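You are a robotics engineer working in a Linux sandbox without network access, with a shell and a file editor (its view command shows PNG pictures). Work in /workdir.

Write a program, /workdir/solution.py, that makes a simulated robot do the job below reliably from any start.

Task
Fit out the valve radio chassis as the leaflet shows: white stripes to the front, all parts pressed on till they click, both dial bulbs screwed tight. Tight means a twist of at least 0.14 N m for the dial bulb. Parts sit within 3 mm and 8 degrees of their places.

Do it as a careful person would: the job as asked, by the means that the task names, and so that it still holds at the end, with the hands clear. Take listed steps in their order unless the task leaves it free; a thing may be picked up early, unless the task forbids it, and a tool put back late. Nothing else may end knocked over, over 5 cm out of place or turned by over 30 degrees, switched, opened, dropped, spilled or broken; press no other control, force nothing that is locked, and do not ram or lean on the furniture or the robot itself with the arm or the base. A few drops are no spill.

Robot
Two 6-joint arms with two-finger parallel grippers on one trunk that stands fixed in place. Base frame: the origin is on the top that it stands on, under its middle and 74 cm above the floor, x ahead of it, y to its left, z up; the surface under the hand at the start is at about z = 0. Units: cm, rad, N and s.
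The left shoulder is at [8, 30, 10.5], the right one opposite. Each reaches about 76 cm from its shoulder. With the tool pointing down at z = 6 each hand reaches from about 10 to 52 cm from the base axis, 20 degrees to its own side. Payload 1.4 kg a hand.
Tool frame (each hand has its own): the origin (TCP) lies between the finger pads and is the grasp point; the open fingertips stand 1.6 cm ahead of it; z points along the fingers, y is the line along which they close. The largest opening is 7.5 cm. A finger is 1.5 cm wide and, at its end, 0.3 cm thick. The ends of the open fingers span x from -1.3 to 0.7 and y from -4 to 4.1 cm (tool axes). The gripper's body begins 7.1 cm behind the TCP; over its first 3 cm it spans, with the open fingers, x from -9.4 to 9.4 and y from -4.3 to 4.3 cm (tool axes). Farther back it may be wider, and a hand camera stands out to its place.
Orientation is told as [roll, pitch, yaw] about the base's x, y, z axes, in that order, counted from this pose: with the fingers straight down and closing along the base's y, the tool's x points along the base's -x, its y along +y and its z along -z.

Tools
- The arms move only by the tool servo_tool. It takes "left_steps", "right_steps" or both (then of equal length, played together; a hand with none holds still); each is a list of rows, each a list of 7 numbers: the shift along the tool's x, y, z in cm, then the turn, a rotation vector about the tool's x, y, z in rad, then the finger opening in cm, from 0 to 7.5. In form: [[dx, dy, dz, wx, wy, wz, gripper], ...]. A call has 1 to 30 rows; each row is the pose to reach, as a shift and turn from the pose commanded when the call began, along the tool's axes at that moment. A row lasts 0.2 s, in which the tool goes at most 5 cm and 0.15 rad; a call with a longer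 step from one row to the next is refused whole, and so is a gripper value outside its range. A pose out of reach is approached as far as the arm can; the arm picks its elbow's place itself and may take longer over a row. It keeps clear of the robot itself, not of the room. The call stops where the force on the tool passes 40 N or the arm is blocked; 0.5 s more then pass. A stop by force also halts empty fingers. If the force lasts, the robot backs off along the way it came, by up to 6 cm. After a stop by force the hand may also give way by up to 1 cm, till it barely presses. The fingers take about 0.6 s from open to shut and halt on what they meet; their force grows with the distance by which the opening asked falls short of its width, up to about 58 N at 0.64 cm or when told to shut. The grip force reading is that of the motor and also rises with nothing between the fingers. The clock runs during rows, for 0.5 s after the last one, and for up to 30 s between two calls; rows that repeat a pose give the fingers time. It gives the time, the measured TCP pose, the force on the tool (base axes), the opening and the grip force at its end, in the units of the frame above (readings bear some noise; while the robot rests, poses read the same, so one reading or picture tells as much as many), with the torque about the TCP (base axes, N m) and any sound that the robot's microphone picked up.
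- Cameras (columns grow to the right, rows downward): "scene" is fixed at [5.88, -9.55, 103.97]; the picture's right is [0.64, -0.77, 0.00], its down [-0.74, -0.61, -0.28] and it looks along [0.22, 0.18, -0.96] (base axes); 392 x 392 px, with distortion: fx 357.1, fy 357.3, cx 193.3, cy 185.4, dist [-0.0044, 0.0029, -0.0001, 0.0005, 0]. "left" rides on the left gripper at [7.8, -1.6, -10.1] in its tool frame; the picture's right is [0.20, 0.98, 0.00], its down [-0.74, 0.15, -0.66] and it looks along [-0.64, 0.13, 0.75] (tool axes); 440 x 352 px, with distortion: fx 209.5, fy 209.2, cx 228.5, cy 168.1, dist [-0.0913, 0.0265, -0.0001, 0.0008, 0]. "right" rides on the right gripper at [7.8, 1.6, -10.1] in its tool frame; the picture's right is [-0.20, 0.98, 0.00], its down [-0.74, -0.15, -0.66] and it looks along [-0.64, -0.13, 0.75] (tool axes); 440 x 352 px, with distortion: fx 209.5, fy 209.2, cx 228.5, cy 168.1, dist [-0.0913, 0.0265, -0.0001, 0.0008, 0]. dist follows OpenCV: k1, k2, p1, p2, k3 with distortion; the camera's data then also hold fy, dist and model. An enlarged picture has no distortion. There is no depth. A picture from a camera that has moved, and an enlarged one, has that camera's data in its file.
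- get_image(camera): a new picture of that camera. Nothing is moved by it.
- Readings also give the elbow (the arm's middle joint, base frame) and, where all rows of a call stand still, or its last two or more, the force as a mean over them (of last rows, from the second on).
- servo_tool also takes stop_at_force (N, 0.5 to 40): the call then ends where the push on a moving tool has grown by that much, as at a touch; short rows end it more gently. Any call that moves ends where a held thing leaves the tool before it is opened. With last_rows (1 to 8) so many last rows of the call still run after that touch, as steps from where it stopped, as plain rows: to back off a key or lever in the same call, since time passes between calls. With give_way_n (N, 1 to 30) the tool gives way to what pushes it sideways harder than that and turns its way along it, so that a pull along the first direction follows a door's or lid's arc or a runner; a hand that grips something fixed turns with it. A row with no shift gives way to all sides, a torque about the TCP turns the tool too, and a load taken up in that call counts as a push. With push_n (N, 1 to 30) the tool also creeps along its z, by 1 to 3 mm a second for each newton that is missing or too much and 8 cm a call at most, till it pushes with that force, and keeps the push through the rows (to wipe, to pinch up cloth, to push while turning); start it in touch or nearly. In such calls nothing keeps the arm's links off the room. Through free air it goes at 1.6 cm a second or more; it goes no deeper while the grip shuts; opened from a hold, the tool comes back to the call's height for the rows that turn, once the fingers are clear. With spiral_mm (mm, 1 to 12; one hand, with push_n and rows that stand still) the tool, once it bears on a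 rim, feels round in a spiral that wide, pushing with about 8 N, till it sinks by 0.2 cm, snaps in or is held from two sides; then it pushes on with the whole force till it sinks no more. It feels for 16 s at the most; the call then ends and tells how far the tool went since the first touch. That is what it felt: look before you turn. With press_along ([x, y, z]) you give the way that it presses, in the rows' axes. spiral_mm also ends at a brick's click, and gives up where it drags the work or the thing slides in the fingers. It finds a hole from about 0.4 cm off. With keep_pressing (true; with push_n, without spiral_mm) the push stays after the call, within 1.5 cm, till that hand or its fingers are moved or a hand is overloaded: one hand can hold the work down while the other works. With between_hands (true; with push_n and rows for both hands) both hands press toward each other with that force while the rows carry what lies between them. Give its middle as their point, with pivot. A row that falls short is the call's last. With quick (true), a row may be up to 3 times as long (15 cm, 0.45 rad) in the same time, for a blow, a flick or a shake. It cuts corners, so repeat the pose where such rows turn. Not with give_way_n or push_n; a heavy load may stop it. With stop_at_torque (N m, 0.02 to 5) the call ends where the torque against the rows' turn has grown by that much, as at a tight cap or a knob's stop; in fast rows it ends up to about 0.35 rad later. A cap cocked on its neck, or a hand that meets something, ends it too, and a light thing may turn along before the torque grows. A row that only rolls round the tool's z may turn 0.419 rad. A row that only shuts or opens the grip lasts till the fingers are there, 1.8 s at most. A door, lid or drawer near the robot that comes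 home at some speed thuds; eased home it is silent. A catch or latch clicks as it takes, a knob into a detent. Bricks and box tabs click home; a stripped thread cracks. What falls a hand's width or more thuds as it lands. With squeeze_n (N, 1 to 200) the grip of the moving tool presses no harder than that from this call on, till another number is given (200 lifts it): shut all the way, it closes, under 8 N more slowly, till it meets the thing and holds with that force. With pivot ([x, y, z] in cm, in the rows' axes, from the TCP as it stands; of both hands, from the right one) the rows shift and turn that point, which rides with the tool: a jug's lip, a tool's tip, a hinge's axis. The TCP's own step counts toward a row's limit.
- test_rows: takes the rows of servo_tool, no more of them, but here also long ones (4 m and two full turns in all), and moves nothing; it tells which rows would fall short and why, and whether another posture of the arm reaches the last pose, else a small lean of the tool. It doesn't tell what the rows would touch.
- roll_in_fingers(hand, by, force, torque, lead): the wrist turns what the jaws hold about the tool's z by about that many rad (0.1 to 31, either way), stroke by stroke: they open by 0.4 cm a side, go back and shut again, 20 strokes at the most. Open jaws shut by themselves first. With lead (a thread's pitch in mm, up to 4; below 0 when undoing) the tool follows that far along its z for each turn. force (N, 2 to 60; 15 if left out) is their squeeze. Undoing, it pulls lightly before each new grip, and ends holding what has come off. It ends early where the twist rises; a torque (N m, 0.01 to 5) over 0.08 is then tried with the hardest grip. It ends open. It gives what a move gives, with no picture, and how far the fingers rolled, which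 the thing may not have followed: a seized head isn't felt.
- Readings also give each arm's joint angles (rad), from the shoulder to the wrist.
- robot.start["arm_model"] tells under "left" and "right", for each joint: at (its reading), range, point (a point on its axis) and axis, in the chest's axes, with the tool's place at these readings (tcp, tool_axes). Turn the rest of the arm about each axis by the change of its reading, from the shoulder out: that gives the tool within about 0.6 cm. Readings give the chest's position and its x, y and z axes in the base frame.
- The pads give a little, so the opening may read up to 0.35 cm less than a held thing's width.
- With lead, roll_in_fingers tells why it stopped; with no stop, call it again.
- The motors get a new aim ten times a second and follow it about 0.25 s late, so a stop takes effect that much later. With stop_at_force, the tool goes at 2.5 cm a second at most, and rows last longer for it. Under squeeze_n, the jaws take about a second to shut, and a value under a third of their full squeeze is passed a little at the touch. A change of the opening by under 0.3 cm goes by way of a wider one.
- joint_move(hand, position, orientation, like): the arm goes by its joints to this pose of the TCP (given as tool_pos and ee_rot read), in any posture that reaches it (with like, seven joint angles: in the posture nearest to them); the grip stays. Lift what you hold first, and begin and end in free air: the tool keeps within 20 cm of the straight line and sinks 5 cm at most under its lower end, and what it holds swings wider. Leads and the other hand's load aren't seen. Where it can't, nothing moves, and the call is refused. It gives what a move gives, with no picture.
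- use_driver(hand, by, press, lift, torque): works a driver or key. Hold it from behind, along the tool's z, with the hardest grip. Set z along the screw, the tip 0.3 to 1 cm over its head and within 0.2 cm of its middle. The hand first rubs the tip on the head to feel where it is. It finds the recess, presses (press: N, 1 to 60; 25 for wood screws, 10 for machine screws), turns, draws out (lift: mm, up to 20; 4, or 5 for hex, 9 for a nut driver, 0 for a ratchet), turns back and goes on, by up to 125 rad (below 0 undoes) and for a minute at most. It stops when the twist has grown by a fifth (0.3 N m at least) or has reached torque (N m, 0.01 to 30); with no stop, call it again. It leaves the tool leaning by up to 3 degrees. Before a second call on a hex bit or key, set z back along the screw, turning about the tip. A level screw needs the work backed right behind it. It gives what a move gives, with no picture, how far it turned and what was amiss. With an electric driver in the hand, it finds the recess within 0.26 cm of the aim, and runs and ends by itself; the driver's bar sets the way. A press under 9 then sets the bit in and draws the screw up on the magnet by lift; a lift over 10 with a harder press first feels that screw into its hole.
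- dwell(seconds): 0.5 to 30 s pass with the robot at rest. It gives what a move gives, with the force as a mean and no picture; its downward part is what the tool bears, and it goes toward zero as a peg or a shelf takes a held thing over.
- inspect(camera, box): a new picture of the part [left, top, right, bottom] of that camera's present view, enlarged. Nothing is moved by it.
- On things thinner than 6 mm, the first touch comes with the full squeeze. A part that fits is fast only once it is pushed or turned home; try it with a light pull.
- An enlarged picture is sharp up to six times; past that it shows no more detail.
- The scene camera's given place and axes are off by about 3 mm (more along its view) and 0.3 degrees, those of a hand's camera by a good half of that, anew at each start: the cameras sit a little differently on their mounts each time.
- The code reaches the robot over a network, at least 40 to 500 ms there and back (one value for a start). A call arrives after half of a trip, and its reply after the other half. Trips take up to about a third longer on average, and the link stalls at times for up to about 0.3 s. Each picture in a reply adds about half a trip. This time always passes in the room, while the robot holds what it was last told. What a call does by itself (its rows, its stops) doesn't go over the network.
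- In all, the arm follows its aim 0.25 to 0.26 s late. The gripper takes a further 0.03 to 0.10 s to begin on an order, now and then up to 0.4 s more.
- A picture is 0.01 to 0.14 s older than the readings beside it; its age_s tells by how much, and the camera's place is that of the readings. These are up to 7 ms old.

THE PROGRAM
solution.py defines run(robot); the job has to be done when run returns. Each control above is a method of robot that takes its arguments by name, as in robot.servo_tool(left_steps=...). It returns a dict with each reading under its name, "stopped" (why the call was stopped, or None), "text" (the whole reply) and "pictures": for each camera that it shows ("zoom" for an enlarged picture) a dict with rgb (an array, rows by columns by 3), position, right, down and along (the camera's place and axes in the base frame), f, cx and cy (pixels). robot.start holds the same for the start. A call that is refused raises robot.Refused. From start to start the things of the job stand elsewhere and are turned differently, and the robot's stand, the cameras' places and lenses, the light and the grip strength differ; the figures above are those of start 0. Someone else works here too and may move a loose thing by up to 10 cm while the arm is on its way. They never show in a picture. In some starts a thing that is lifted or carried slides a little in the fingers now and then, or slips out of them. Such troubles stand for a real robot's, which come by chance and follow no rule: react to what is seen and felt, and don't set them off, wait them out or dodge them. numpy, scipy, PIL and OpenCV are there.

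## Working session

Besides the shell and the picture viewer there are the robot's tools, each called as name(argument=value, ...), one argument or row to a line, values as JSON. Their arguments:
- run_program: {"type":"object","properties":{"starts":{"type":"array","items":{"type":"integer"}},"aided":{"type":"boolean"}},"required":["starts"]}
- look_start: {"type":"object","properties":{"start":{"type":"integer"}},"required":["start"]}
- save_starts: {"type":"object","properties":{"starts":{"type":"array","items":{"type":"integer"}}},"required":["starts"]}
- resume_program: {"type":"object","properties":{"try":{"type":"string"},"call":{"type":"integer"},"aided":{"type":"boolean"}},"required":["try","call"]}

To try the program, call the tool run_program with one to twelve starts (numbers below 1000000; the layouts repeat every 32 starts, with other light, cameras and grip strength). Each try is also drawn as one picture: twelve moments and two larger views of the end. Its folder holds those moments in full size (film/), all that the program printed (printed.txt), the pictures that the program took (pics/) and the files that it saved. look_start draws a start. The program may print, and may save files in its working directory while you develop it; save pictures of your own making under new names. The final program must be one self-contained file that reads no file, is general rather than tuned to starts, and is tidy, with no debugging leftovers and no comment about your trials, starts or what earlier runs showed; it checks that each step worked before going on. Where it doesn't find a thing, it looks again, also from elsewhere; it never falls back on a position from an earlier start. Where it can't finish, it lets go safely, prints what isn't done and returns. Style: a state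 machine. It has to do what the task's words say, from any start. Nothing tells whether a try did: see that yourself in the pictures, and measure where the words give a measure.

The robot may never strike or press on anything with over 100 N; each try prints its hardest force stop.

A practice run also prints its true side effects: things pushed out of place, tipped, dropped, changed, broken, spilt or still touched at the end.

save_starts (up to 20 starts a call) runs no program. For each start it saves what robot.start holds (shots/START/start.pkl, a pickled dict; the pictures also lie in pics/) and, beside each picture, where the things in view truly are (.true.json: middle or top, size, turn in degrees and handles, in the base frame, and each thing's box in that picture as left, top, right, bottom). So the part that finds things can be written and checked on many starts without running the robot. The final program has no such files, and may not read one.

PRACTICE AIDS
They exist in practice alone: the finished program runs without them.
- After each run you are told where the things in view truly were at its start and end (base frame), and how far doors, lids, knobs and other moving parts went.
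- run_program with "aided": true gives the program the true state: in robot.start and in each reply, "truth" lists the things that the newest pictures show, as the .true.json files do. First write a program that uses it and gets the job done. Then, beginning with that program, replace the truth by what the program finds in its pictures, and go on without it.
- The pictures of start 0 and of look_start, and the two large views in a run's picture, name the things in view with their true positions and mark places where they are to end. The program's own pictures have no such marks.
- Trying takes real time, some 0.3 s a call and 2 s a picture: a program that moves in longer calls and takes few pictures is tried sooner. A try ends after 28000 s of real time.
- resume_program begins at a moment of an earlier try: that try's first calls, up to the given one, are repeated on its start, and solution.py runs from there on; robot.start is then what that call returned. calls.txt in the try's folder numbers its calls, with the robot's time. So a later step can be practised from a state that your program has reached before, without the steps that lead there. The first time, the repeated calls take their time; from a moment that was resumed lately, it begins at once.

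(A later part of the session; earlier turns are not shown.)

```bash
cd /workdir && cat src/b_vision.py; cat exp/dbg.py; cat exp/x.py; cat exp/sum.py
```

```text
# ---------------------------------------------------------------- shapes
def tone(colour, against=None):
    """The way in colour space in which a face stands out from its neighbour or from any background."""
    if colour is None:
        return np.zeros(3)
    colour = np.array(colour, float)
    if against is not None:
        step = colour - against
    else:
        step = colour - colour.mean() + 0.3 * (colour.mean() - 115)
    return unit(step) if np.linalg.norm(step) > 12 else np.zeros(3)


def hull_planes(points):
    return np.unique(ConvexHull(points).equations.round(5), axis=0)


class Solids:
    """Convex bodies, each given by its planes, that hide things from a camera."""

    def __init__(self, bodies=()):
        self.bodies = list(bodies)
        self.planes = np.vstack(self.bodies) if self.bodies else np.zeros((0, 4))
        self.starts = np.cumsum([0] + [len(b) for b in self.bodies[:-1]])

    def at(self, T):
        back = inv(T)
        return Solids([b @ back for b in self.bodies])

    def __add__(self, other):
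        return Solids(self.bodies + other.bodies)

    def hide(self, eye, points):
        if not self.bodies or not len(points):
            return np.zeros(len(points), bool)
        rays = points - eye
        height = self.planes[:, :3] @ eye + self.planes[:, 3]
        slope = rays @ self.planes[:, :3].T
        slope[np.abs(slope) < 1e-9] = 1e-9
        t = -height / slope
        enter = np.maximum.reduceat(np.where(slope < 0, t, 0.0), self.starts, axis=1)
        leave = np.minimum.reduceat(np.where(slope > 0, t, 1.0), self.starts, axis=1)
        return ((leave - enter) * np.linalg.norm(rays, axis=1)[:, None] > 0.03).any(1)


class Shape:
    """The edges by which a thing is recognised. Each lies between two faces, the first on its left."""

    def __init__(self):
        self.blocks, self.bodies, self.tints = [], [], [np.zeros((0, 9))]

    def add(self, a, b, first, second, colours, sharp, weight=1.0):
        both = colours[0] is not None and colours[1] is not None
        fields = (a, b, first, second, tone(colours[0]), -tone(colours[1]),
                  tone(colours[0], colours[1]) if both else tone(colours[0]) - tone(colours[1]), [float(sharp), weight])
        count = len(np.atleast_2d(a))
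        self.blocks.append(np.hstack([np.broadcast_to(f, (count, np.shape(f)[-1])) for f in fields]))

    def patch(self, corners, colour, ground, weight=1.0, sides=None):
        """A flat mark; its corners run anticlockwise as seen from outside."""
        corners = np.array(corners, float)
        normal = unit(np.cross(corners[1] - corners[0], corners[2] - corners[1]))
        sides = slice(None) if sides is None else list(sides)
        self.add(corners[sides], np.roll(corners, -1, 0)[sides], normal, normal, (colour, ground), True, weight)

    def label(self, x, y, z, length, width, colour, ground, weight=1.0):
        self.patch([(x + i * length / 2, y + j * width / 2, z) for i, j in ((-1, -1), (1, -1), (1, 1), (-1, 1))],
                   colour, ground, weight)

    def disc(self, x, y, z, radius, colour, ground, weight=1.0):
        self.patch(1.013 * radius * circle(16) + (x, y, z), colour, ground, weight)

    def lathe(self, x, y, profile, weight=1.0, sides=32, solid=True):
        """A round body. Profile rows, from below: radius, height, colour from there on, and whether it is a rim."""
        out = circle(sides)
        facing = unit(out + np.roll(out, -1, 0))
        rings = [np.array([x, y, z]) + r * out for r, z, _, _ in profile]
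        normals = [-EZ + 0 * out]
        for (r0, z0, _, _), (r1, z1, _, _) in zip(profile, profile[1:]):
            normals.append(unit((z1 - z0) * facing + (r0 - r1) * EZ))
        normals.append(EZ + 0 * out)
        for k, (r, z, colour, rim) in enumerate(profile):
            if rim is not None and r > 0:
                self.add(rings[k], np.roll(rings[k], -1, 0), normals[k + 1], normals[k],
                         (colour, profile[max(k - 1, 0)][2]), rim, weight)
            if k + 1 < len(profile) and profile[k + 1][1] > z + 1e-3:
                self.add(rings[k], rings[k + 1], np.roll(normals[k + 1], 1, 0), normals[k + 1], (colour, colour), False, weight)
                if solid:
                    corners = [np.array([x, y, h]) + max(s - 0.03, 0.01) * out[::sides // 8]
                               for s, h in ((r, z), profile[k + 1][:2])]
                    self.bodies.append(hull_planes(np.vstack(corners)))

    def box(self, low, high, colour, weight=1.0, foot=True):
        ends = np.array([low, high], float)
        for axis in range(3):
            i, j = (axis + 1) % 3, (axis + 2) % 3
            for u, v in ((0, 0), (0, 1), (1, 0), (1, 1)):
                a, b = ends.copy()
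                a[i] = b[i] = ends[u, i]
                a[j] = b[j] = ends[v, j]
                faces = [(2 * u - 1) * np.eye(3)[i], (2 * v - 1) * np.eye(3)[j]]
                if foot or b[2] > low[2]:
                    self.add(a, b, *faces[::1 if u == v else -1], (colour, colour), True, weight)
        self.bodies.append(box_planes(ends[0] + 0.02, ends[1] - 0.02))

    def tint(self, points, normals, colour):
        """Spots on the surface whose colour is known."""
        self.tints.append(np.hstack(np.broadcast_arrays(np.atleast_2d(points), normals, colour)).astype(float))

    def band(self, radius, heights, colour):
        for z in heights:
            self.tint(radius * circle(10) + z * EZ, circle(10), colour)

    def lid(self, radius, z, colour):
        self.tint(radius * circle(5) + z * EZ, EZ, colour)

    def done(self):
        self.edges, self.solids, self.spots = np.vstack(self.blocks), Solids(self.bodies), np.vstack(self.tints)
        return self

    def outline(self, view, T, blockers, count):
        """About so many visible points on the edges: edge numbers, places along them, tones and weights."""
        eye = apply(inv(T), view.camera[:3, 3])
        e = self.edges
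        towards = unit(eye - e[:, 0:3])
        first, second = (towards * e[:, 6:9]).sum(1), (towards * e[:, 9:12]).sum(1)
        crease = (first > 0.08) & (second > 0.08) & (e[:, 21] > 0)
        index = np.flatnonzero(crease | (first * second < 0))
        (a, depth_a), (b, depth_b) = view.project(apply(T, e[index, 0:3])), view.project(apply(T, e[index, 3:6]))
        near = (np.minimum(depth_a, depth_b) > 1.5) & (np.maximum(a, b) > 0).all(1) & (np.minimum(a, b) < view.size).all(1)
        index, length = index[near], np.minimum(np.linalg.norm(a - b, axis=1), 400)[near]
        length = length * np.minimum(e[index, 22], 1.0)
        reach = np.cumsum(length)
        marks = np.arange(0.5, reach[-1], max(reach[-1] / count, 1.5)) if len(reach) else np.zeros(0)
        slot = np.searchsorted(reach, marks)
        index, along = index[slot], 1 - (reach[slot] - marks) / length[slot]
        local = self.points(index, along)[0]
        seen = view.shows(apply(T, local), 4, blockers)
        seen[seen] = ~self.solids.hide(eye, local[seen])
        index, along = index[seen], along[seen]
        tones = np.where(crease[index, None], e[index, 18:21], np.where(first[index, None] > 0, e[index, 12:15], e[index, 15:18]))
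        return index, along, tones, np.maximum(e[index, 22], 1.0)

    def points(self, index, along):
        a, b = self.edges[index, 0:3], self.edges[index, 3:6]
        return a + along[:, None] * (b - a), unit(b - a)


def box_planes(low, high):
    return np.vstack([np.c_[np.eye(3), -np.array(high, float)], np.c_[-np.eye(3), np.array(low, float)]])


# ---------------------------------------------------------------- pictures
MAT, WOOD = (130, 143, 121), (215, 168, 112)


PALETTE = np.stack(np.meshgrid(*[np.arange(1.5, 256, 4, dtype=np.float32)] * 3, indexing="ij"), -1).reshape(-1, 3)


def colour_density(colour):
    """How likely each shade of the palette is on a surface of this colour: in shadow, in the light, or glossy."""
    colour, density = np.array(colour, float), 0.0
    for share, light, gloss in ((0.35, 0.5, 0), (0.45, 0.95, 0), (0.2, 0.85, 50)):
        mean = np.minimum(light * colour + gloss, 248)
        covariance = 0.16 ** 2 * np.outer(colour, colour) + (9 + 0.5 * gloss) ** 2 + (2.5 + mean.max() / 50) ** 2 * np.eye(3)
        root = np.linalg.inv(np.linalg.cholesky(covariance)).astype(np.float32)
        off = (PALETTE - mean.astype(np.float32)) @ root.T
        density = density + share * np.linalg.det(root) * (1 + np.einsum("ij,ij->i", off, off) / 8) ** -5.5
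    return density


GROUNDS = {colour: colour_density(colour) for colour in (MAT, WOOD)}


@lru_cache(None)
def likeness(colour):
    """For each shade of the palette: how much it speaks for this colour rather than for the ground, from 0 to 1."""
    own = colour_density(colour)
    return (own / (own + 6e-6 + 0.5 * sum(density for other, density in GROUNDS.items() if other != colour))).astype(np.float32)


def shades(pixels):
    r, g, b = np.moveaxis(np.minimum(pixels, 255).astype(np.int32) >> 2, -1, 0)
    return r << 12 | g << 6 | b


def sample(image, pixels):
    pixels = np.asarray(pixels, np.float32)
    return cv2.remap(image, pixels[..., 0], pixels[..., 1], cv2.INTER_LINEAR, borderMode=cv2.BORDER_REPLICATE)


class View:
    """A picture with its lens, the place of its camera and what is known to block its sight."""

    def __init__(self, picture, camera=None, blockers=Solids()):
        self.rgb = np.asarray(picture["rgb"], np.uint8)
        self.size = np.array(self.rgb.shape[1::-1])
        self.focal = np.array([picture["f"], picture.get("fy", picture["f"])])
        self.centre = np.array([picture["cx"], picture["cy"]]) - 0.5
        self.dist = np.array(picture.get("dist", np.zeros(5)), float)
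        if camera is None:
            u, _, v = np.linalg.svd(np.array([picture["right"], picture["down"], picture["along"]]).T)
            camera = pose(u @ v, picture["position"])
        self.camera, self.blockers = camera, blockers
        self.gain = np.ones(3, np.float32)
        self.slopes = self.maps = self.shades = None

    def project(self, points):
        local = (points - self.camera[:3, 3]) @ self.camera[:3, :3]
        flat = local[..., :2] / np.maximum(local[..., 2:], 0.1)
        if self.dist.any():
            k1, k2, p1, p2, k3 = self.dist
            x, y = flat[..., :1], flat[..., 1:]
            r2 = np.minimum(x * x + y * y, 3.0)
            flat = flat * (1 + r2 * (k1 + r2 * (k2 + r2 * k3))) + np.concatenate(
                [2 * p1 * x * y + p2 * (r2 + 2 * x * x), p1 * (r2 + 2 * y * y) + 2 * p2 * x * y], -1)
        return flat * self.focal + self.centre, local[..., 2]

    def shows(self, points, margin=4, blockers=Solids()):
        pixels, depth = self.project(points)
        seen = (depth > 1.5) & (pixels > margin).all(1) & (pixels < self.size - 1 - margin).all(1)
        seen[seen] = ~(self.blockers + blockers).hide(self.camera[:3, 3], points[seen])
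        return seen

    def rays(self, pixels):
        flat = (np.array(pixels, float).reshape(-1, 2) - self.centre) / self.focal
        if self.dist.any():
            flat = cv2.undistortPoints(flat[:, None], np.eye(3), self.dist)[:, 0]
        return unit(np.c_[flat, np.ones(len(flat))]) @ self.camera[:3, :3].T

    def on_level(self, pixels, z):
        rays, eye = self.rays(pixels), self.camera[:3, 3]
        return eye + rays * ((z - eye[2]) / np.minimum(rays[:, 2], -0.02))[:, None]

    def paint(self, colour, where=slice(None)):
        """How much the pixels look like this colour."""
        if self.shades is None:
            self.shades = shades(cv2.GaussianBlur(self.rgb.astype(np.float32), (0, 0), 0.8) * self.gain)
        return likeness(tuple(int(c) for c in colour))[self.shades[where]]

    def facing(self, spots, poses):
        eyes = apply(inv(poses), self.camera[:3, 3])
        return (unit(eyes - spots[:, :3]) * spots[:, 3:6]).sum(-1)

    def spot_matches(self, spots, poses, blockers=None):
        """For each pose and spot: how well its colour is met (0 to 1), and how squarely it is seen."""
        points, facing = apply(poses, spots[:, :3]), self.facing(spots, poses)
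        pixels, depth = self.project(points)
        seen = (facing > 0.2) & (depth > 1.5) & (pixels > 0).all(-1) & (pixels < self.size - 1).all(-1)
        if blockers is not None:
            seen[seen] = self.shows(points[seen], 0, blockers)
        x, y = np.rint(np.where(seen[..., None], pixels, 0)).astype(int).transpose(2, 0, 1)
        matches = np.zeros(seen.shape)
        for colour in np.unique(spots[:, 6:], axis=0):
            k = (spots[:, 6:] == colour).all(1)
            matches[:, k] = self.paint(colour, (y[:, k], x[:, k]))
        return matches, seen * facing

    def gradients(self):
        if self.slopes is None:
            smooth = cv2.GaussianBlur(self.rgb.astype(np.float32), (0, 0), 0.7)
            self.slopes = [cv2.Sobel(smooth, cv2.CV_32F, i, 1 - i, scale=1 / 8) for i in (1, 0)]
        return self.slopes

    def edge_maps(self):
        """How much each pixel looks like an edge, for eight directions."""
        if self.maps is None:
            gx, gy = self.gradients()
            xx, yy, xy = (gx * gx).sum(2), (gy * gy).sum(2), (gx * gy).sum(2)
            a = np.arange(8, dtype=np.float32)[:, None, None] * np.float32(np.pi / 8)
            c, s = np.cos(a), np.sin(a)
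            strength = np.sqrt(np.maximum(c * c * xx + 2 * c * s * xy + s * s * yy, 0))
            strength = np.maximum(strength - 1.5 * np.roll(strength, 4, 0) - 1.0, 0)
            self.maps = strength / (strength + 6)
        return self.maps

    def normals(self, points, tangents):
        """Pixels of edge points and the directions across the edges, towards their first faces."""
        pixels = self.project(points)[0]
        along = unit(self.project(points + 0.01 * tangents)[0] - pixels)
        return pixels, np.stack([along[:, 1], -along[:, 0]], 1)

    def nearest_edges(self, pixels, normals, tones, reach):
        """How far across each point the likeliest edge lies, and how clear it is (0 to 1)."""
        steps = np.arange(-int(reach) - 1, int(reach) + 2)
        where = pixels[:, None] + steps[None, :, None] * normals[:, None]
        gx, gy = (sample(g, where) for g in self.gradients())
        nx, ny = normals[:, None, :1], normals[:, None, 1:]
        across, lengthwise = gx * nx + gy * ny, gx * ny - gy * nx
        size = np.linalg.norm(across, axis=2)
        toned = np.linalg.norm(tones, axis=1)[:, None] > 0.1
        strength = np.where(toned, 0.3 * size + 0.7 * (across * unit(tones)[:, None]).sum(2), size)
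        clear = np.maximum(strength - 0.8 * np.linalg.norm(lengthwise, axis=2) - 0.7, 0)
        clear = (clear / (clear + 5))[:, 1:-1]
        before, here, after = strength[:, :-2], strength[:, 1:-1], strength[:, 2:]
        clear = clear * ((here >= before) & (here > after))
        best = np.argmax(clear * np.exp(-0.5 * (steps[1:-1] / (0.9 * reach)) ** 2), axis=1)
        pick = (np.arange(len(best)), best)
        bulge = np.maximum(2 * here[pick] - before[pick] - after[pick], 1e-6)
        return steps[1:-1][best] + np.clip((after[pick] - before[pick]) / (2 * bulge), -0.5, 0.5), clear[pick]


# ---------------------------------------------------------------- fitting shapes to pictures
def nudged(T, step):
    return pose(rot(step[3:]) @ T[:3, :3], T[:3, 3] + step[:3])


def difference(T, T0):
    return np.r_[T[:3, 3] - T0[:3, 3], rotvec(T[:3, :3] @ T0[:3, :3].T)]


def spread(shift, turn, axes=np.eye(3)):
    """The covariance of a pose whose shifts and turns along these axes have these standard deviations."""
    basis = np.kron(np.eye(2), axes)
    return basis @ np.diag(np.r_[np.ones(3) * shift, np.ones(3) * turn] ** 2) @ basis.T


def lever(arm):
    """How a pose error about one point reads at a point so far away."""
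    L = np.eye(6)
    L[:3, 3:] = np.cross(arm, np.eye(3))
    return L


class Fit:
    def __init__(self, T, information=np.zeros((6, 6)), score=0.0, count=0, surprise=0.0):
        self.T, self.information, self.score, self.count, self.surprise = T, information, score, count, surprise

    def merit(self):
        """The score, counting for less where few edges were in sight."""
        return self.score * np.sqrt(self.count)


def fit_shape(shape, T, views, prior, reaches=(8, 5, 3, 2), blockers=Solids(), mean=None, count=500):
    """Draws a shape's edges onto those of the pictures. The score tells what share of them was found."""
    mean = T if mean is None else mean
    stiffness = np.linalg.inv(prior)
    for reach in reaches:
        found, total, seen = [], 0.0, 0
        for view in views:
            index, along, tones, weights = shape.outline(view, T, blockers, count)
            if len(index):
                local, tangents = shape.points(index, along)
                pixels, normals = view.normals(apply(T, local), tangents @ T[:3, :3].T)
                offsets, clear = view.nearest_edges(pixels, normals, tones, reach)
                found.append((view, local, pixels + offsets[:, None] * normals, normals, clear * weights))
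                total, seen = total + weights.sum(), seen + len(index)
        if seen < 12:
            return Fit(T)
        for width in (max(0.6 * reach, 0.8), max(0.35 * reach, 0.6), max(0.2 * reach, 0.5)):
            information, pull, score = np.zeros((6, 6)), np.zeros(6), 0.0
            for view, local, targets, normals, weights in found:
                points = apply(T, local)
                pixels = view.project(points)[0]
                slope = ((view.project(points + 0.001 * np.eye(3)[:, None])[0] - pixels) * normals).sum(2).T * 1000
                rows = np.hstack([slope, np.cross(points - T[:3, 3], slope)])
                gaps = ((targets - pixels) * normals).sum(1)
                trust = weights / (1 + (gaps / width) ** 2) ** 2 / (6 * width ** 2)
                information += rows.T @ (rows * trust[:, None])
                pull += rows.T @ (trust * gaps)
                score += (weights * np.exp(-0.5 * (gaps / 0.9) ** 2)).sum()
            T = nudged(T, np.linalg.solve(information + stiffness, pull - stiffness @ difference(T, mean)))
    off = difference(T, mean)
    return Fit(T, information, score / total, seen, float(np.sqrt(off @ stiffness @ off)))


def best_shifts(shape, T, view, reach, blockers=Solids(), count=300, keep=1):
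    """The shifts in the picture, up to so many pixels, at which the shape's outline meets the most edges."""
    index, along, _, weights = shape.outline(view, T, blockers, count)
    if len(index) < 12:
        return []
    local, tangents = shape.points(index, along)
    pixels, normals = view.normals(apply(T, local), tangents @ T[:3, :3].T)
    direction = np.rint(np.arctan2(normals[:, 1], normals[:, 0]) * 8 / np.pi).astype(int) % 8
    maps, reach = view.edge_maps(), int(reach)
    total = np.zeros((2 * reach + 1, 2 * reach + 1), np.float32)
    for d, (x, y), weight in zip(direction, np.rint(pixels).astype(int), weights):
        x0, y0 = max(x - reach, 0), max(y - reach, 0)
        window = maps[d, y0:y + reach + 1, x0:x + reach + 1]
        top, left = y0 - y + reach, x0 - x + reach
        total[top:top + window.shape[0], left:left + window.shape[1]] += weight * window
    total = cv2.GaussianBlur(total / np.float32(weights.sum()), (0, 0), 1.0)
    ys, xs = np.nonzero(total >= cv2.dilate(total, np.ones((7, 7))))
    order = np.argsort(-total[ys, xs])[:keep]
    middle = pixels.mean(0)
    return [(float(total[y, x]), middle, middle + (x - reach, y - reach)) for y, x in zip(ys[order], xs[order])]


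def search_shape(shape, guesses, view, prior, reach, blockers=Solids(), mean=None, level=None, tries=3, count=500):
    """Fits a shape from the best of many guesses, each slid over the picture (on a level, if one is given)."""
    starts = []
    eye = view.camera[:3, 3]
    for T in guesses:
        for value, old, new in best_shifts(shape, T, view, reach, blockers, keep=2):
            if level is None:
                a, b = view.rays([old, new])
                turn = rot(np.cross(a, b))
                starts.append((value, pose(turn, eye - turn @ eye) @ T))
            else:
                a, b = view.on_level([old, new], level)
                starts.append((value, shifted(T, b - a)))
    starts.sort(key=lambda s: -s[0])
    fits = [fit_shape(shape, T, [view], prior, (6, 4, 3, 2), blockers, mean, count) for _, T in starts[:tries]]
    return max(fits, key=Fit.merit, default=Fit(guesses[0]))


# ---- development logging
import pickle,time,sys
np.set_printoptions(precision=2,suppress=True,linewidth=190)
OUT=open('out.txt','w',buffering=1); LOGF=open('log.pk','wb'); NOW=dict(clock=0,n=0,state='',view=None,truth=None,call=0)
def say(*a): print(*a,file=OUT)
def dump(**d): pickle.dump(d,LOGF); LOGF.flush()
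def deg(d): return np.asarray(d)*[1,1,1,57.3,57.3,57.3]
def snapshot(f):
    b=f.bench
    return dict(chassis=b.chassis,furniture=[(FURNITURE.index(t.kind),t.T) for t in b.furniture],parts=[(t.kind.name,t.T,t.fitted) for t in b.parts],
                arms=[dict(errors=a.errors,doubt=a.doubt,joints=a.joints,gain=a.gain,width=a.width) for a in f.arms])
def flush_view():
    if NOW['view']:
        v,d=NOW['view']; NOW['view']=None
        dump(name=d.pop('state'),png=cv2.imencode('.png',v.rgb)[1],camera=v.camera,focal=v.focal,centre=v.centre,dist=v.dist,blockers=v.blockers.bodies,gain=v.gain,**d)
class Spy:
    def __init__(s,robot): s.robot=robot; s.start=robot.start; s.Refused=robot.Refused
    def __getattr__(s,name):
        def call(**kw):
            flush_view(); r=getattr(s.robot,name)(**kw); NOW['call']+=1; NOW['clock']=r.get('clock',NOW['clock'])
            if name in('get_image','inspect'): NOW['truth']=r.get('truth')
            extra=[l for l in r['text'].split('\n') if l and not l.startswith(('clock','left_','right_','chest','pictur','left joints','right joints','truth'))] if name not in('get_image','inspect','test_rows') else 0
            if 'left_joint angles' in r: dump(name='call',call=NOW['call'],what=name,state=NOW['state'],kw=kw,r={k:v for k,v in r.items() if k not in('pictures','truth','text')})
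            extra=extra and [l for l in extra if 'joints allow' not in l]
            if extra: say('      !',NOW['clock'],extra)
            return r
        return call
_look=Arm.look
def look(s,*a,**k):
    v=_look(s,*a,**k); NOW['n']+=1; NOW['view']=(v,dict(state=NOW['state'],n=NOW['n'],side=s.side,joints=s.joints,truth=NOW['truth'],fits=[])); return v
Arm.look=look
_learn=Arm.learn
def learn(s,fit,T,*a):
    say('      learn %.2f n%d s%.1f'%(fit.score,fit.count,fit.surprise),deg(difference(fit.T,T))); return _learn(s,fit,T,*a)
Arm.learn=learn
_route=route
def route(arm,room,goal,*a):
    r=_route(arm,room,goal,*a)
    if r is None: say('      no route',arm.side,arm.joints,goal); dump(name='noroute',side=arm.side,joints=arm.joints,goal=goal,args=a,errors=arm.errors,room=room.__dict__)
    return r
_sc=Fitter.sight_chassis
def sc(s,*a,**k):
    r=_sc(s,*a,**k)
    if not r: say('      chassis not seen, view',NOW['n'])
    return r
Fitter.sight_chassis=sc
def tilt(T): return np.degrees([np.arctan2(T[1,0],T[0,0]),np.arccos(np.clip(T[2,2],-1,1))])
def wrap(cls,name,after):
    f=getattr(cls,name)
    def g(s,*a,**k):
        r=f(s,*a,**k); after(s,r,*a,**k); return r
    setattr(cls,name,g)
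def off(s):
    d=deg(difference(s.arm.hand()@s.hold,s.target())); return 'off %s F %s w %.2f'%(d,s.arm.force,s.arm.width)
wrap(Fitter,'lower',lambda s,r,*a,**k: say('    lower',np.array(a),off(s)) if len(a)>1 else 0)
wrap(Fitter,'align',lambda s,r,*a: say('    align',np.array(a),off(s)))
wrap(Fitter,'stir',lambda s,r,*a: say('    stir',np.array(a),off(s)))
wrap(Fitter,'sight_load',lambda s,r,v: (say('    load',deg(difference(s.hold,s.first_hold))),NOW['view'] and NOW['view'][1]['fits'].append((s.part.kind.name,s.arm.hand()@s.hold))))
wrap(Fitter,'sight_thing',lambda s,r,t,*a: (say('    thing',t.kind.name,r,t.T[:3,3],tilt(t.T)),NOW['view'] and NOW['view'][1]['fits'].append((t.kind.name,t.T))))
wrap(Fitter,'sight_chassis',lambda s,r,*a: NOW['view'] and NOW['view'][1]['fits'].append(('chassis',s.bench.chassis)))
wrap(Fitter,'follow_chassis',lambda s,r: say('    follow chassis',r,s.bench.chassis[:3,3]))
wrap(Fitter,'sits',lambda s,r,v,w: (say('    sits',r),NOW['view'] and NOW['view'][1]['fits'].append((s.part.kind.name,s.part.T))))
wrap(Fitter,'plan_for',lambda s,r,part,seat: say('    plan',part.kind.name,'cost %.2f'%r.cost,'stops' if r.stops else 'direct',len(r.starts.cost),len(r.seats.cost)))
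wrap(Fitter,'approach',lambda s,r: say('    pick',s.arm.side,s.grip_number,'of',len(s.course.grips.exact),'z',(s.part.T@s.course.grips.tools[s.grip_number])[:3,2]))
wrap(Fitter,'carry',lambda s,r: say('    goal',s.seated,s.plank and s.plank.kind.name,s.target()[:3,3],tilt(s.target()),'q',s.arm.joints))
wrap(Fitter,'come_down',lambda s,r,q,o: say('    down',deg(difference(s.arm.hand(),s.arm.hand(q))),s.arm.force))
wrap(Fitter,'press',lambda s,r: say('    pressed',s.arm.snapped,off(s)))
wrap(Fitter,'check',lambda s,r: s.task.done or say('    FAILED',s.task.kind.name))
wrap(Fitter,'survey',lambda s,r: [say('    found',t.kind.name,t.T[:3,3],tilt(t.T)) for t in s.bench.things()])
wrap(Arm,'grip',lambda s,r,*a: say('    grip',a,s.width))
wrap(Arm,'glide',lambda s,r,path,speed,push=0,*a,**k: say('    twist %.2f'%s.twist,'z %.2f'%s.hand()[2,3]) if NOW['state']=='screw' and push else 0)
_fit_shape=fit_shape
def fit_shape(shape,*a,**k):
    r=_fit_shape(shape,*a,**k); who=sys._getframe(1).f_code.co_name
    if who in('sight_load','sits'): say('      %s %.2f n%d s%.1f'%(who,r.score,r.count,r.surprise),deg(difference(r.T,a[0])))
    return r
_search_shape=search_shape
def search_shape(shape,*a,**k):
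    r=_search_shape(shape,*a,**k); who=sys._getframe(1).f_code.co_name
    if who!='sight_chassis' or r.score<.33 or r.surprise>2.3: say('      search %s %.2f n%d s%.1f'%(who,r.score,r.count,r.surprise),'view',NOW['n'])
    return r
_stripe_turn=stripe_turn
def stripe_turn(*a):
    r=_stripe_turn(*a); say('    stripe',r,'view',NOW['n']); return r
def spy_state(name):
    f=getattr(Fitter,name)
    def g(s):
        NOW['state']=name; task=getattr(s,'task',None)
        say('%s %s t%.0f call %d view %d cpu %.0f'%(name.upper(),task.kind.name if task else '',NOW['clock'],NOW['call'],NOW['n'],time.process_time()))
        if name in('choose','finish','search'): flush_view(); dump(name='snap',state=name,call=NOW['call'],**snapshot(s))
        try: return f(s)
        except Exception as e: say('   ##',repr(e)); raise
    setattr(Fitter,name,g)
for st in State:
    if hasattr(Fitter,st.name.lower()): spy_state(st.name.lower())
def run(robot):
    f=Fitter(Spy(robot)); import os; n=int(os.getcwd().split('start')[-1])
    if n in ONLY: f.tasks=[t for t in f.tasks if any(w in t.kind.name for w in ONLY[n].split())]
    try: f.run()
    finally: flush_view()
MOST_MISHAPS=10; ONLY={}
wrap(Arm,'allowed',lambda s,r,q: say('    allowed',r,'%.1f'%guard_gap(s.side,q),q) if guard_gap(s.side,q)<=1 else 0)
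wrap(Fitter,'release',lambda s,r: say('    DONE',s.task.kind.name) if s.task.done else 0)
wrap(Fitter,'screw',lambda s,r: say('    DONE',s.task.kind.name) if s.task.done else 0)
wrap(Fitter,'grip',lambda s,r: say('    lifted F',s.arm.force))
wrap(Fitter,'search',lambda s,r: say('    missing',[k.name for k in set(KIT) if s.bench.missing(k)]))

ONLY={**dict.fromkeys((1,3,5,6,9,10),'block capacitor knob'),**dict.fromkeys((0,2,4,7,8,12),'coil valve can')}
"""sum.py RUN [starts]: one line per task"""
import sys,glob,re
runs=sorted(glob.glob('/workdir/runs/%s_start*'%sys.argv[1]),key=lambda r:int(r.split('start')[-1]))
want=[a for a in sys.argv[2:] if a.isdigit()]; allt='all' in sys.argv
AB=dict(INSPECT='i',PLAN='',APPROACH='a',GRIP='g',CARRY='',SET_DOWN='d',INSERT='n',PRESS='p',RELEASE='',SCREW='w',CHECK='',RECOVER='R',SEARCH='S',PUT_BY='B',CHOOSE=' ',FINISH='F')
for r in runs:
    n=r.split('start')[-1]
    if want and n not in want: continue
    out=[];cur=None;t=0
    for l in open(r+'/out.txt'):
        m=re.match(r'([A-Z_]+) (.*?) ?t(\d+) call (\d+) view (\d+) cpu (\d+)',l)
        if m:
            st,name,t=m.group(1),m.group(2),int(m.group(3)); cpu=m.group(6)
            if st not in('CHOOSE','FINISH','CHECK') and name and (cur is None or cur['name']!=name or cur['done']): cur=dict(name=name,t=t,s='',done=0,call=m.group(4)); out.append(cur)
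            if cur and not cur['done']: cur['s']+=AB.get(st,''); cur['e']=t
        elif cur is None: 
            if 'missing' in l and '[]' not in l: print('  ',l.strip())
        elif l.startswith('    DONE'): cur['done']=1
        elif '##' in l: cur['s']+='{%s}'%re.sub(r"Mishap|[()\"']|the |stopped in row \d+ \w+ hand: |; .*|"+cur['name'],'',l.strip()[3:])[:34]
        elif l.startswith('    stir'): cur['s']+='~'
        elif 'FAILED' in l: cur['s']+='X'
        elif 'no route' in l: cur['s']+='r'
        elif 'allowed False' in l: cur['s']+='!'
        elif 'thing' in l and 'False' in l: cur['s']+='?'
        elif 'follow chassis' in l: cur['s']+='C'
        elif l.startswith('    missing') and '[]' not in l: cur['s']+='M'
    plain=lambda c:c['done'] and re.fullmatch(r'iagn~?p|iagn~ w',c['s'].strip())
    print('%s: t%d cpu%s done %d/%d'%(n,t,cpu,sum(c['done'] for c in out),len(out)),' '.join('%s%s'%(c['e']-c['t'],'~'*c['s'].count('~')) for c in out if plain(c)))
    for c in out:
        if not plain(c): print('    %s %s @%d %ds: %s'%('ok ' if c['done'] else 'BAD',c['name'],c['t'],c['e']-c['t'],re.sub(r'r{4,}','r+',c['s'].strip())[:260]))
```

```bash
cd /workdir && tail -n 18 src/c_models.py; head -n 8 src/f_bench.py; cat sub.py; cat exp/tl.py; cat exp/sv.py; cat lg; cat svall.sh
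```

```text
          (BROWN_KNOB, (FRONT_ROW, 4.9, 4.8)), (BROWN_KNOB, (FRONT_ROW, -4.9, 4.8)), (BLACK_KNOB, (FRONT_ROW, 0, 4.8)),
          (ORANGE_BLOCK, (FRONT_ROW, 14.0, SOCKET_TOP)), (CREAM_BLOCK, (FRONT_ROW, -14.0, SOCKET_TOP))],
         [(CAPACITOR, (BACK_ROW, 1.0, SOCKET_TOP)), (CAPACITOR, (BACK_ROW, 7.2, SOCKET_TOP)),
          (PURPLE_COIL, (MIDDLE_ROW, -8.4, SOCKET_TOP)), (YELLOW_COIL, (MIDDLE_ROW, 2.8, SOCKET_TOP)),
          (GREEN_COIL, (MIDDLE_ROW, 14.0, SOCKET_TOP)),
          (BLACK_VALVE, (BACK_ROW, -5.6, SOCKET_TOP)), (CLEAR_VALVE, (BACK_ROW, 13.5, SOCKET_TOP))],
         [(CAN, (MIDDLE_ROW, -8.4, DECK)), (CAN, (MIDDLE_ROW, 2.8, DECK)), (CAN, (MIDDLE_ROW, 14.0, DECK)),
          (GOLD_VALVE, (MIDDLE_ROW, -14.0, SOCKET_TOP)), (RED_VALVE, (MIDDLE_ROW, -2.8, SOCKET_TOP)),
          (RED_VALVE, (MIDDLE_ROW, 8.4, SOCKET_TOP))]]
KIT = [kind for step in STEPS for kind, _ in step]
KINDS = list(dict.fromkeys(KIT))
# How a kit is laid out: where on which plank a kind may be, and on which levels it may stand (True) or lie (False).
LIES = [(0.0, False), (BOARD_TOP, False)]
USUAL = {**{kind: (*kind.holes, []) for kind in (RED_VALVE, GOLD_VALVE, BLACK_VALVE, CLEAR_VALVE, BULB)},
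         **{kind: (*kind.holes, LIES) for kind in (CAPACITOR, ORANGE_BLOCK, CREAM_BLOCK)},
         **{kind: (BOARD, COIL_HOLES, LIES + [(0.0, True), (BOARD_TOP, True)]) for kind in (PURPLE_COIL, YELLOW_COIL, GREEN_COIL)},
         **{kind: (None, [], [(BOARD_TOP, True)]) for kind in (BLACK_KNOB, BROWN_KNOB)},
         CAN: (RACK, [(12.8, 3.5), (-12.8, 3.5), (-12.8, -3.5)], [(BOARD_TOP, True)])}


# ---------------------------------------------------------------- what is known of the bench
TRUNK = [post_at(0, 0, 5.2, 0, 8), post_at(0, 0, 3.5, 0, 90)]
ARM_PLATES = [block_at(base - (4.0, 10.0, 0), base + (4.0, 10.0, 0.4)) for base in ARM_BASE.values()]
ROBOT_SOLIDS = Solids([hull_planes(np.vstack([r * circle(8) + (x, y, z) for z in (0, top)]))
                       for x, y, r, top in ((0, 0, 5.2, 8), (0, 0, 2.5, 90), (6, 30, 4.5, 14), (6, -30, 4.5, 14))])

def sub(path, old, new, count=1):
    path = path if '/' in path else [f for f in __import__('glob').glob('/workdir/src/*.py') if f.split('/')[-1].startswith(path)][0]
    s=open(path).read()
    assert s.count(old)>=1, (path, old)
    assert count!=1 or s.count(old)==1, ('many',path, old)
    open(path,'w').write(s.replace(old,new))
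def redo(path, name, new):
    "replaces the def of that name"
    import re,glob
    path=[f for f in glob.glob('/workdir/src/*.py') if f.split('/')[-1].startswith(path)][0]
    s=open(path).read(); m=list(re.finditer(r'^( *)def %s\('%name,s,re.M)); assert len(m)==1,(name,len(m)); m=m[0]
    e=re.compile(r'\n\n+(?= {0,%d}\S)'%len(m.group(1))).search(s,m.start()); end=e.start() if e else len(s.rstrip('\n'))
    open(path,'w').write(s[:m.start()]+new.strip('\n')+s[end:])
exec(open('/workdir/dev.py').read()); load_src()
KN={k.name:k for k in KIT}
class Rb: start=pickle.load(open('/workdir/shots/0/start.pkl','rb'))
arms=[Arm(Rb,s) for s in('left','right')]
def restore(d):
    b=Bench(); b.chassis=d['chassis']; b.surveyed=True; b.furniture=[Thing(FURNITURE[i],T) for i,T in d['furniture']]; b.parts=[Thing(KN[k],T) for k,T,_ in d['parts']]
    for p,(_,_,f) in zip(b.parts,d['parts']): p.fitted=bool(f)
    for a,s in zip(arms,d.get('arms',[])): a.errors,a.doubt,a.joints,a.gain,a.width=s['errors'],s['doubt'],s['joints'],s['gain'],s['width']; a.aim=a.joints
    return b
def load(run,n): return list(stream('/workdir/runs/%s_start%d'%(run,n)))
def snap(L,call): return restore([d for d in L if d['name']=='snap' and d['call']<=call][-1])
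def view(L,n): return toview([d for d in L if d.get('n')==n and 'png' in d][0])
def callpath(L,c):
    C=[d for d in L if d['name']=='call']; k=[i for i,d in enumerate(C) if d['call']==c][0]; d=C[k]
    side=[s for s in('left','right') if s+'_steps' in d['kw']][0]; rows=np.array(d['kw'][side+'_steps'])
    T=pose_from_reading(side,C[k-1]['r'])@pose(rot(rows[:,3:6]),rows[:,:3]); return arms[side=='right'],inverse(side,T)[0],rows[:,6],d
def tilt(T): return np.degrees([np.arctan2(T[1,0],T[0,0]),np.arccos(np.clip(T[2,2],-1,1))]).round(0)
NAMES=['f%d'%(i//2) for i in range(2*len(FINGER_BALLS))]+['body%d'%i for i in range(len(BODY_BALLS))]+['cam%d'%i for i in range(3)]+['yawm','wrist','f25','f50','f75','elbow','guard']
def save(ims,c=2,path='/workdir/tmp/s.png'):
    h,w=ims[0].shape[:2]; ims=[cv2.resize(i,(w,h)) for i in ims]
    while len(ims)%c: ims.append(ims[0]*0)
    cv2.imwrite(path,np.vstack([np.hstack(ims[i:i+c]) for i in range(0,len(ims),c)]))
"""sv.py RUN_start ... : redo the survey's detection offline"""
exec(open('/workdir/exp/tl.py').read())
TN={'clear glass valve':'clear valve','blue capacitor':'capacitor','brown fluted knob':'brown knob'}
def tname(t):
    n=TN.get(t['name'],t['name'])
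    return 'black knob' if 'knob' in n and 'black' in n else 'brown knob' if 'knob' in n else 'orange block' if 'fuse' in n else 'cream block' if 'voltage' in n else n
def prep(run):
    L=list(stream('/workdir/runs/'+run)); S=[d for d in L if d['name']=='snap'][0]; b=restore(S); b.parts=[]
    V=[toview(d) for d in L if 'png' in d and d['name'] in('calibrate','survey')]
    for v in V: v.gain=S['arms'][v.info['side']=='right']['gain']
    return L,b,V,start_truth(int(run.split('start')[-1]),V)
def judge(b,truth):
    s=[]
    for p in b.parts:
        same=[t for t in truth if tname(t)==p.kind.name]; m=apply(p.T,(0,0,(p.kind.top-p.kind.tail)/2))
        d=min([np.linalg.norm((np.array(t['centre'])-m)[:2]) for t in same],default=99)
        flag='' if d<1.6 else '?' if len(same)<KIT.count(p.kind) else '!!'
        s.append('%s%s%s %.2f'%(flag,''.join(w[:3] for w in p.kind.name.split()),'' if p.upright() else '_',getattr(p,'score',0))+(' %s'%m[:2].round(0) if flag=='!!' else ''))
    return ' '.join(s)+'  MISSING %s'%[k.name for k in set(KIT) if b.missing(k)]
if __name__=='__main__':
    _c=confirm; SC={}
    def confirm(*a):
        f=_c(*a); SC[f.T.tobytes()]=f.score; return f
    import dev
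    for run in sys.argv[1:]:
        L,b,V,truth=prep(run); t=time.time(); old=b.furniture; b.furniture=[]
        for k in FURNITURE: b.furniture.append(Thing(k,seek_furniture(k,V,b)))
        print('  moved',[(f.kind.name,difference(f.T,o.T)[[0,1,5]].round(2)) for f,o in zip(b.furniture,old) if np.abs(difference(f.T,o.T)).max()>.4],'%.0fs'%(time.time()-t)); seek_parts(V,b)
        for p in b.parts: p.score=SC.get(p.T.tobytes(),0)
        print(run,'%.0fs'%(time.time()-t),judge(b,truth),flush=True)
#!/usr/bin/env python3
"""lg RUN START t0 t1 [exclude-regex]"""
import sys,re
run,n,t0,t1=sys.argv[1],sys.argv[2],int(sys.argv[3]),int(sys.argv[4]); ex=sys.argv[5] if len(sys.argv)>5 else 'learn|twist|found|sight_chassis|chassis not|sight_load'
t=0
for l in open(f'/workdir/runs/{run}_start{n}/out.txt'):
    m=re.match(r'([A-Z_]+) (.*?) ?t(\d+) call (\d+) view (\d+) cpu (\d+)',l)
    if m: t=int(m.group(3)); l='%s t%s c%s v%s'%(m.group(1),m.group(3),m.group(4),m.group(5))+(' '+m.group(2) if m.group(1)=='INSPECT' else '')
    if t0<=t<=t1 and not re.search(ex,l) and not l.startswith(('CHOOSE','PLAN')): print(re.sub(r' +',' ',re.sub(r'\[ ','[',l.rstrip())).replace('search ','')[:190])
(python exp/sv.py 017_start0 017_start5 021_start{0,1,2,3,4} > tmp/o1.txt 2>&1 & python exp/sv.py 021_start{5,6,7,8,9,10,12} > tmp/o2.txt 2>&1; wait); cat tmp/o1.txt tmp/o2.txt
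```

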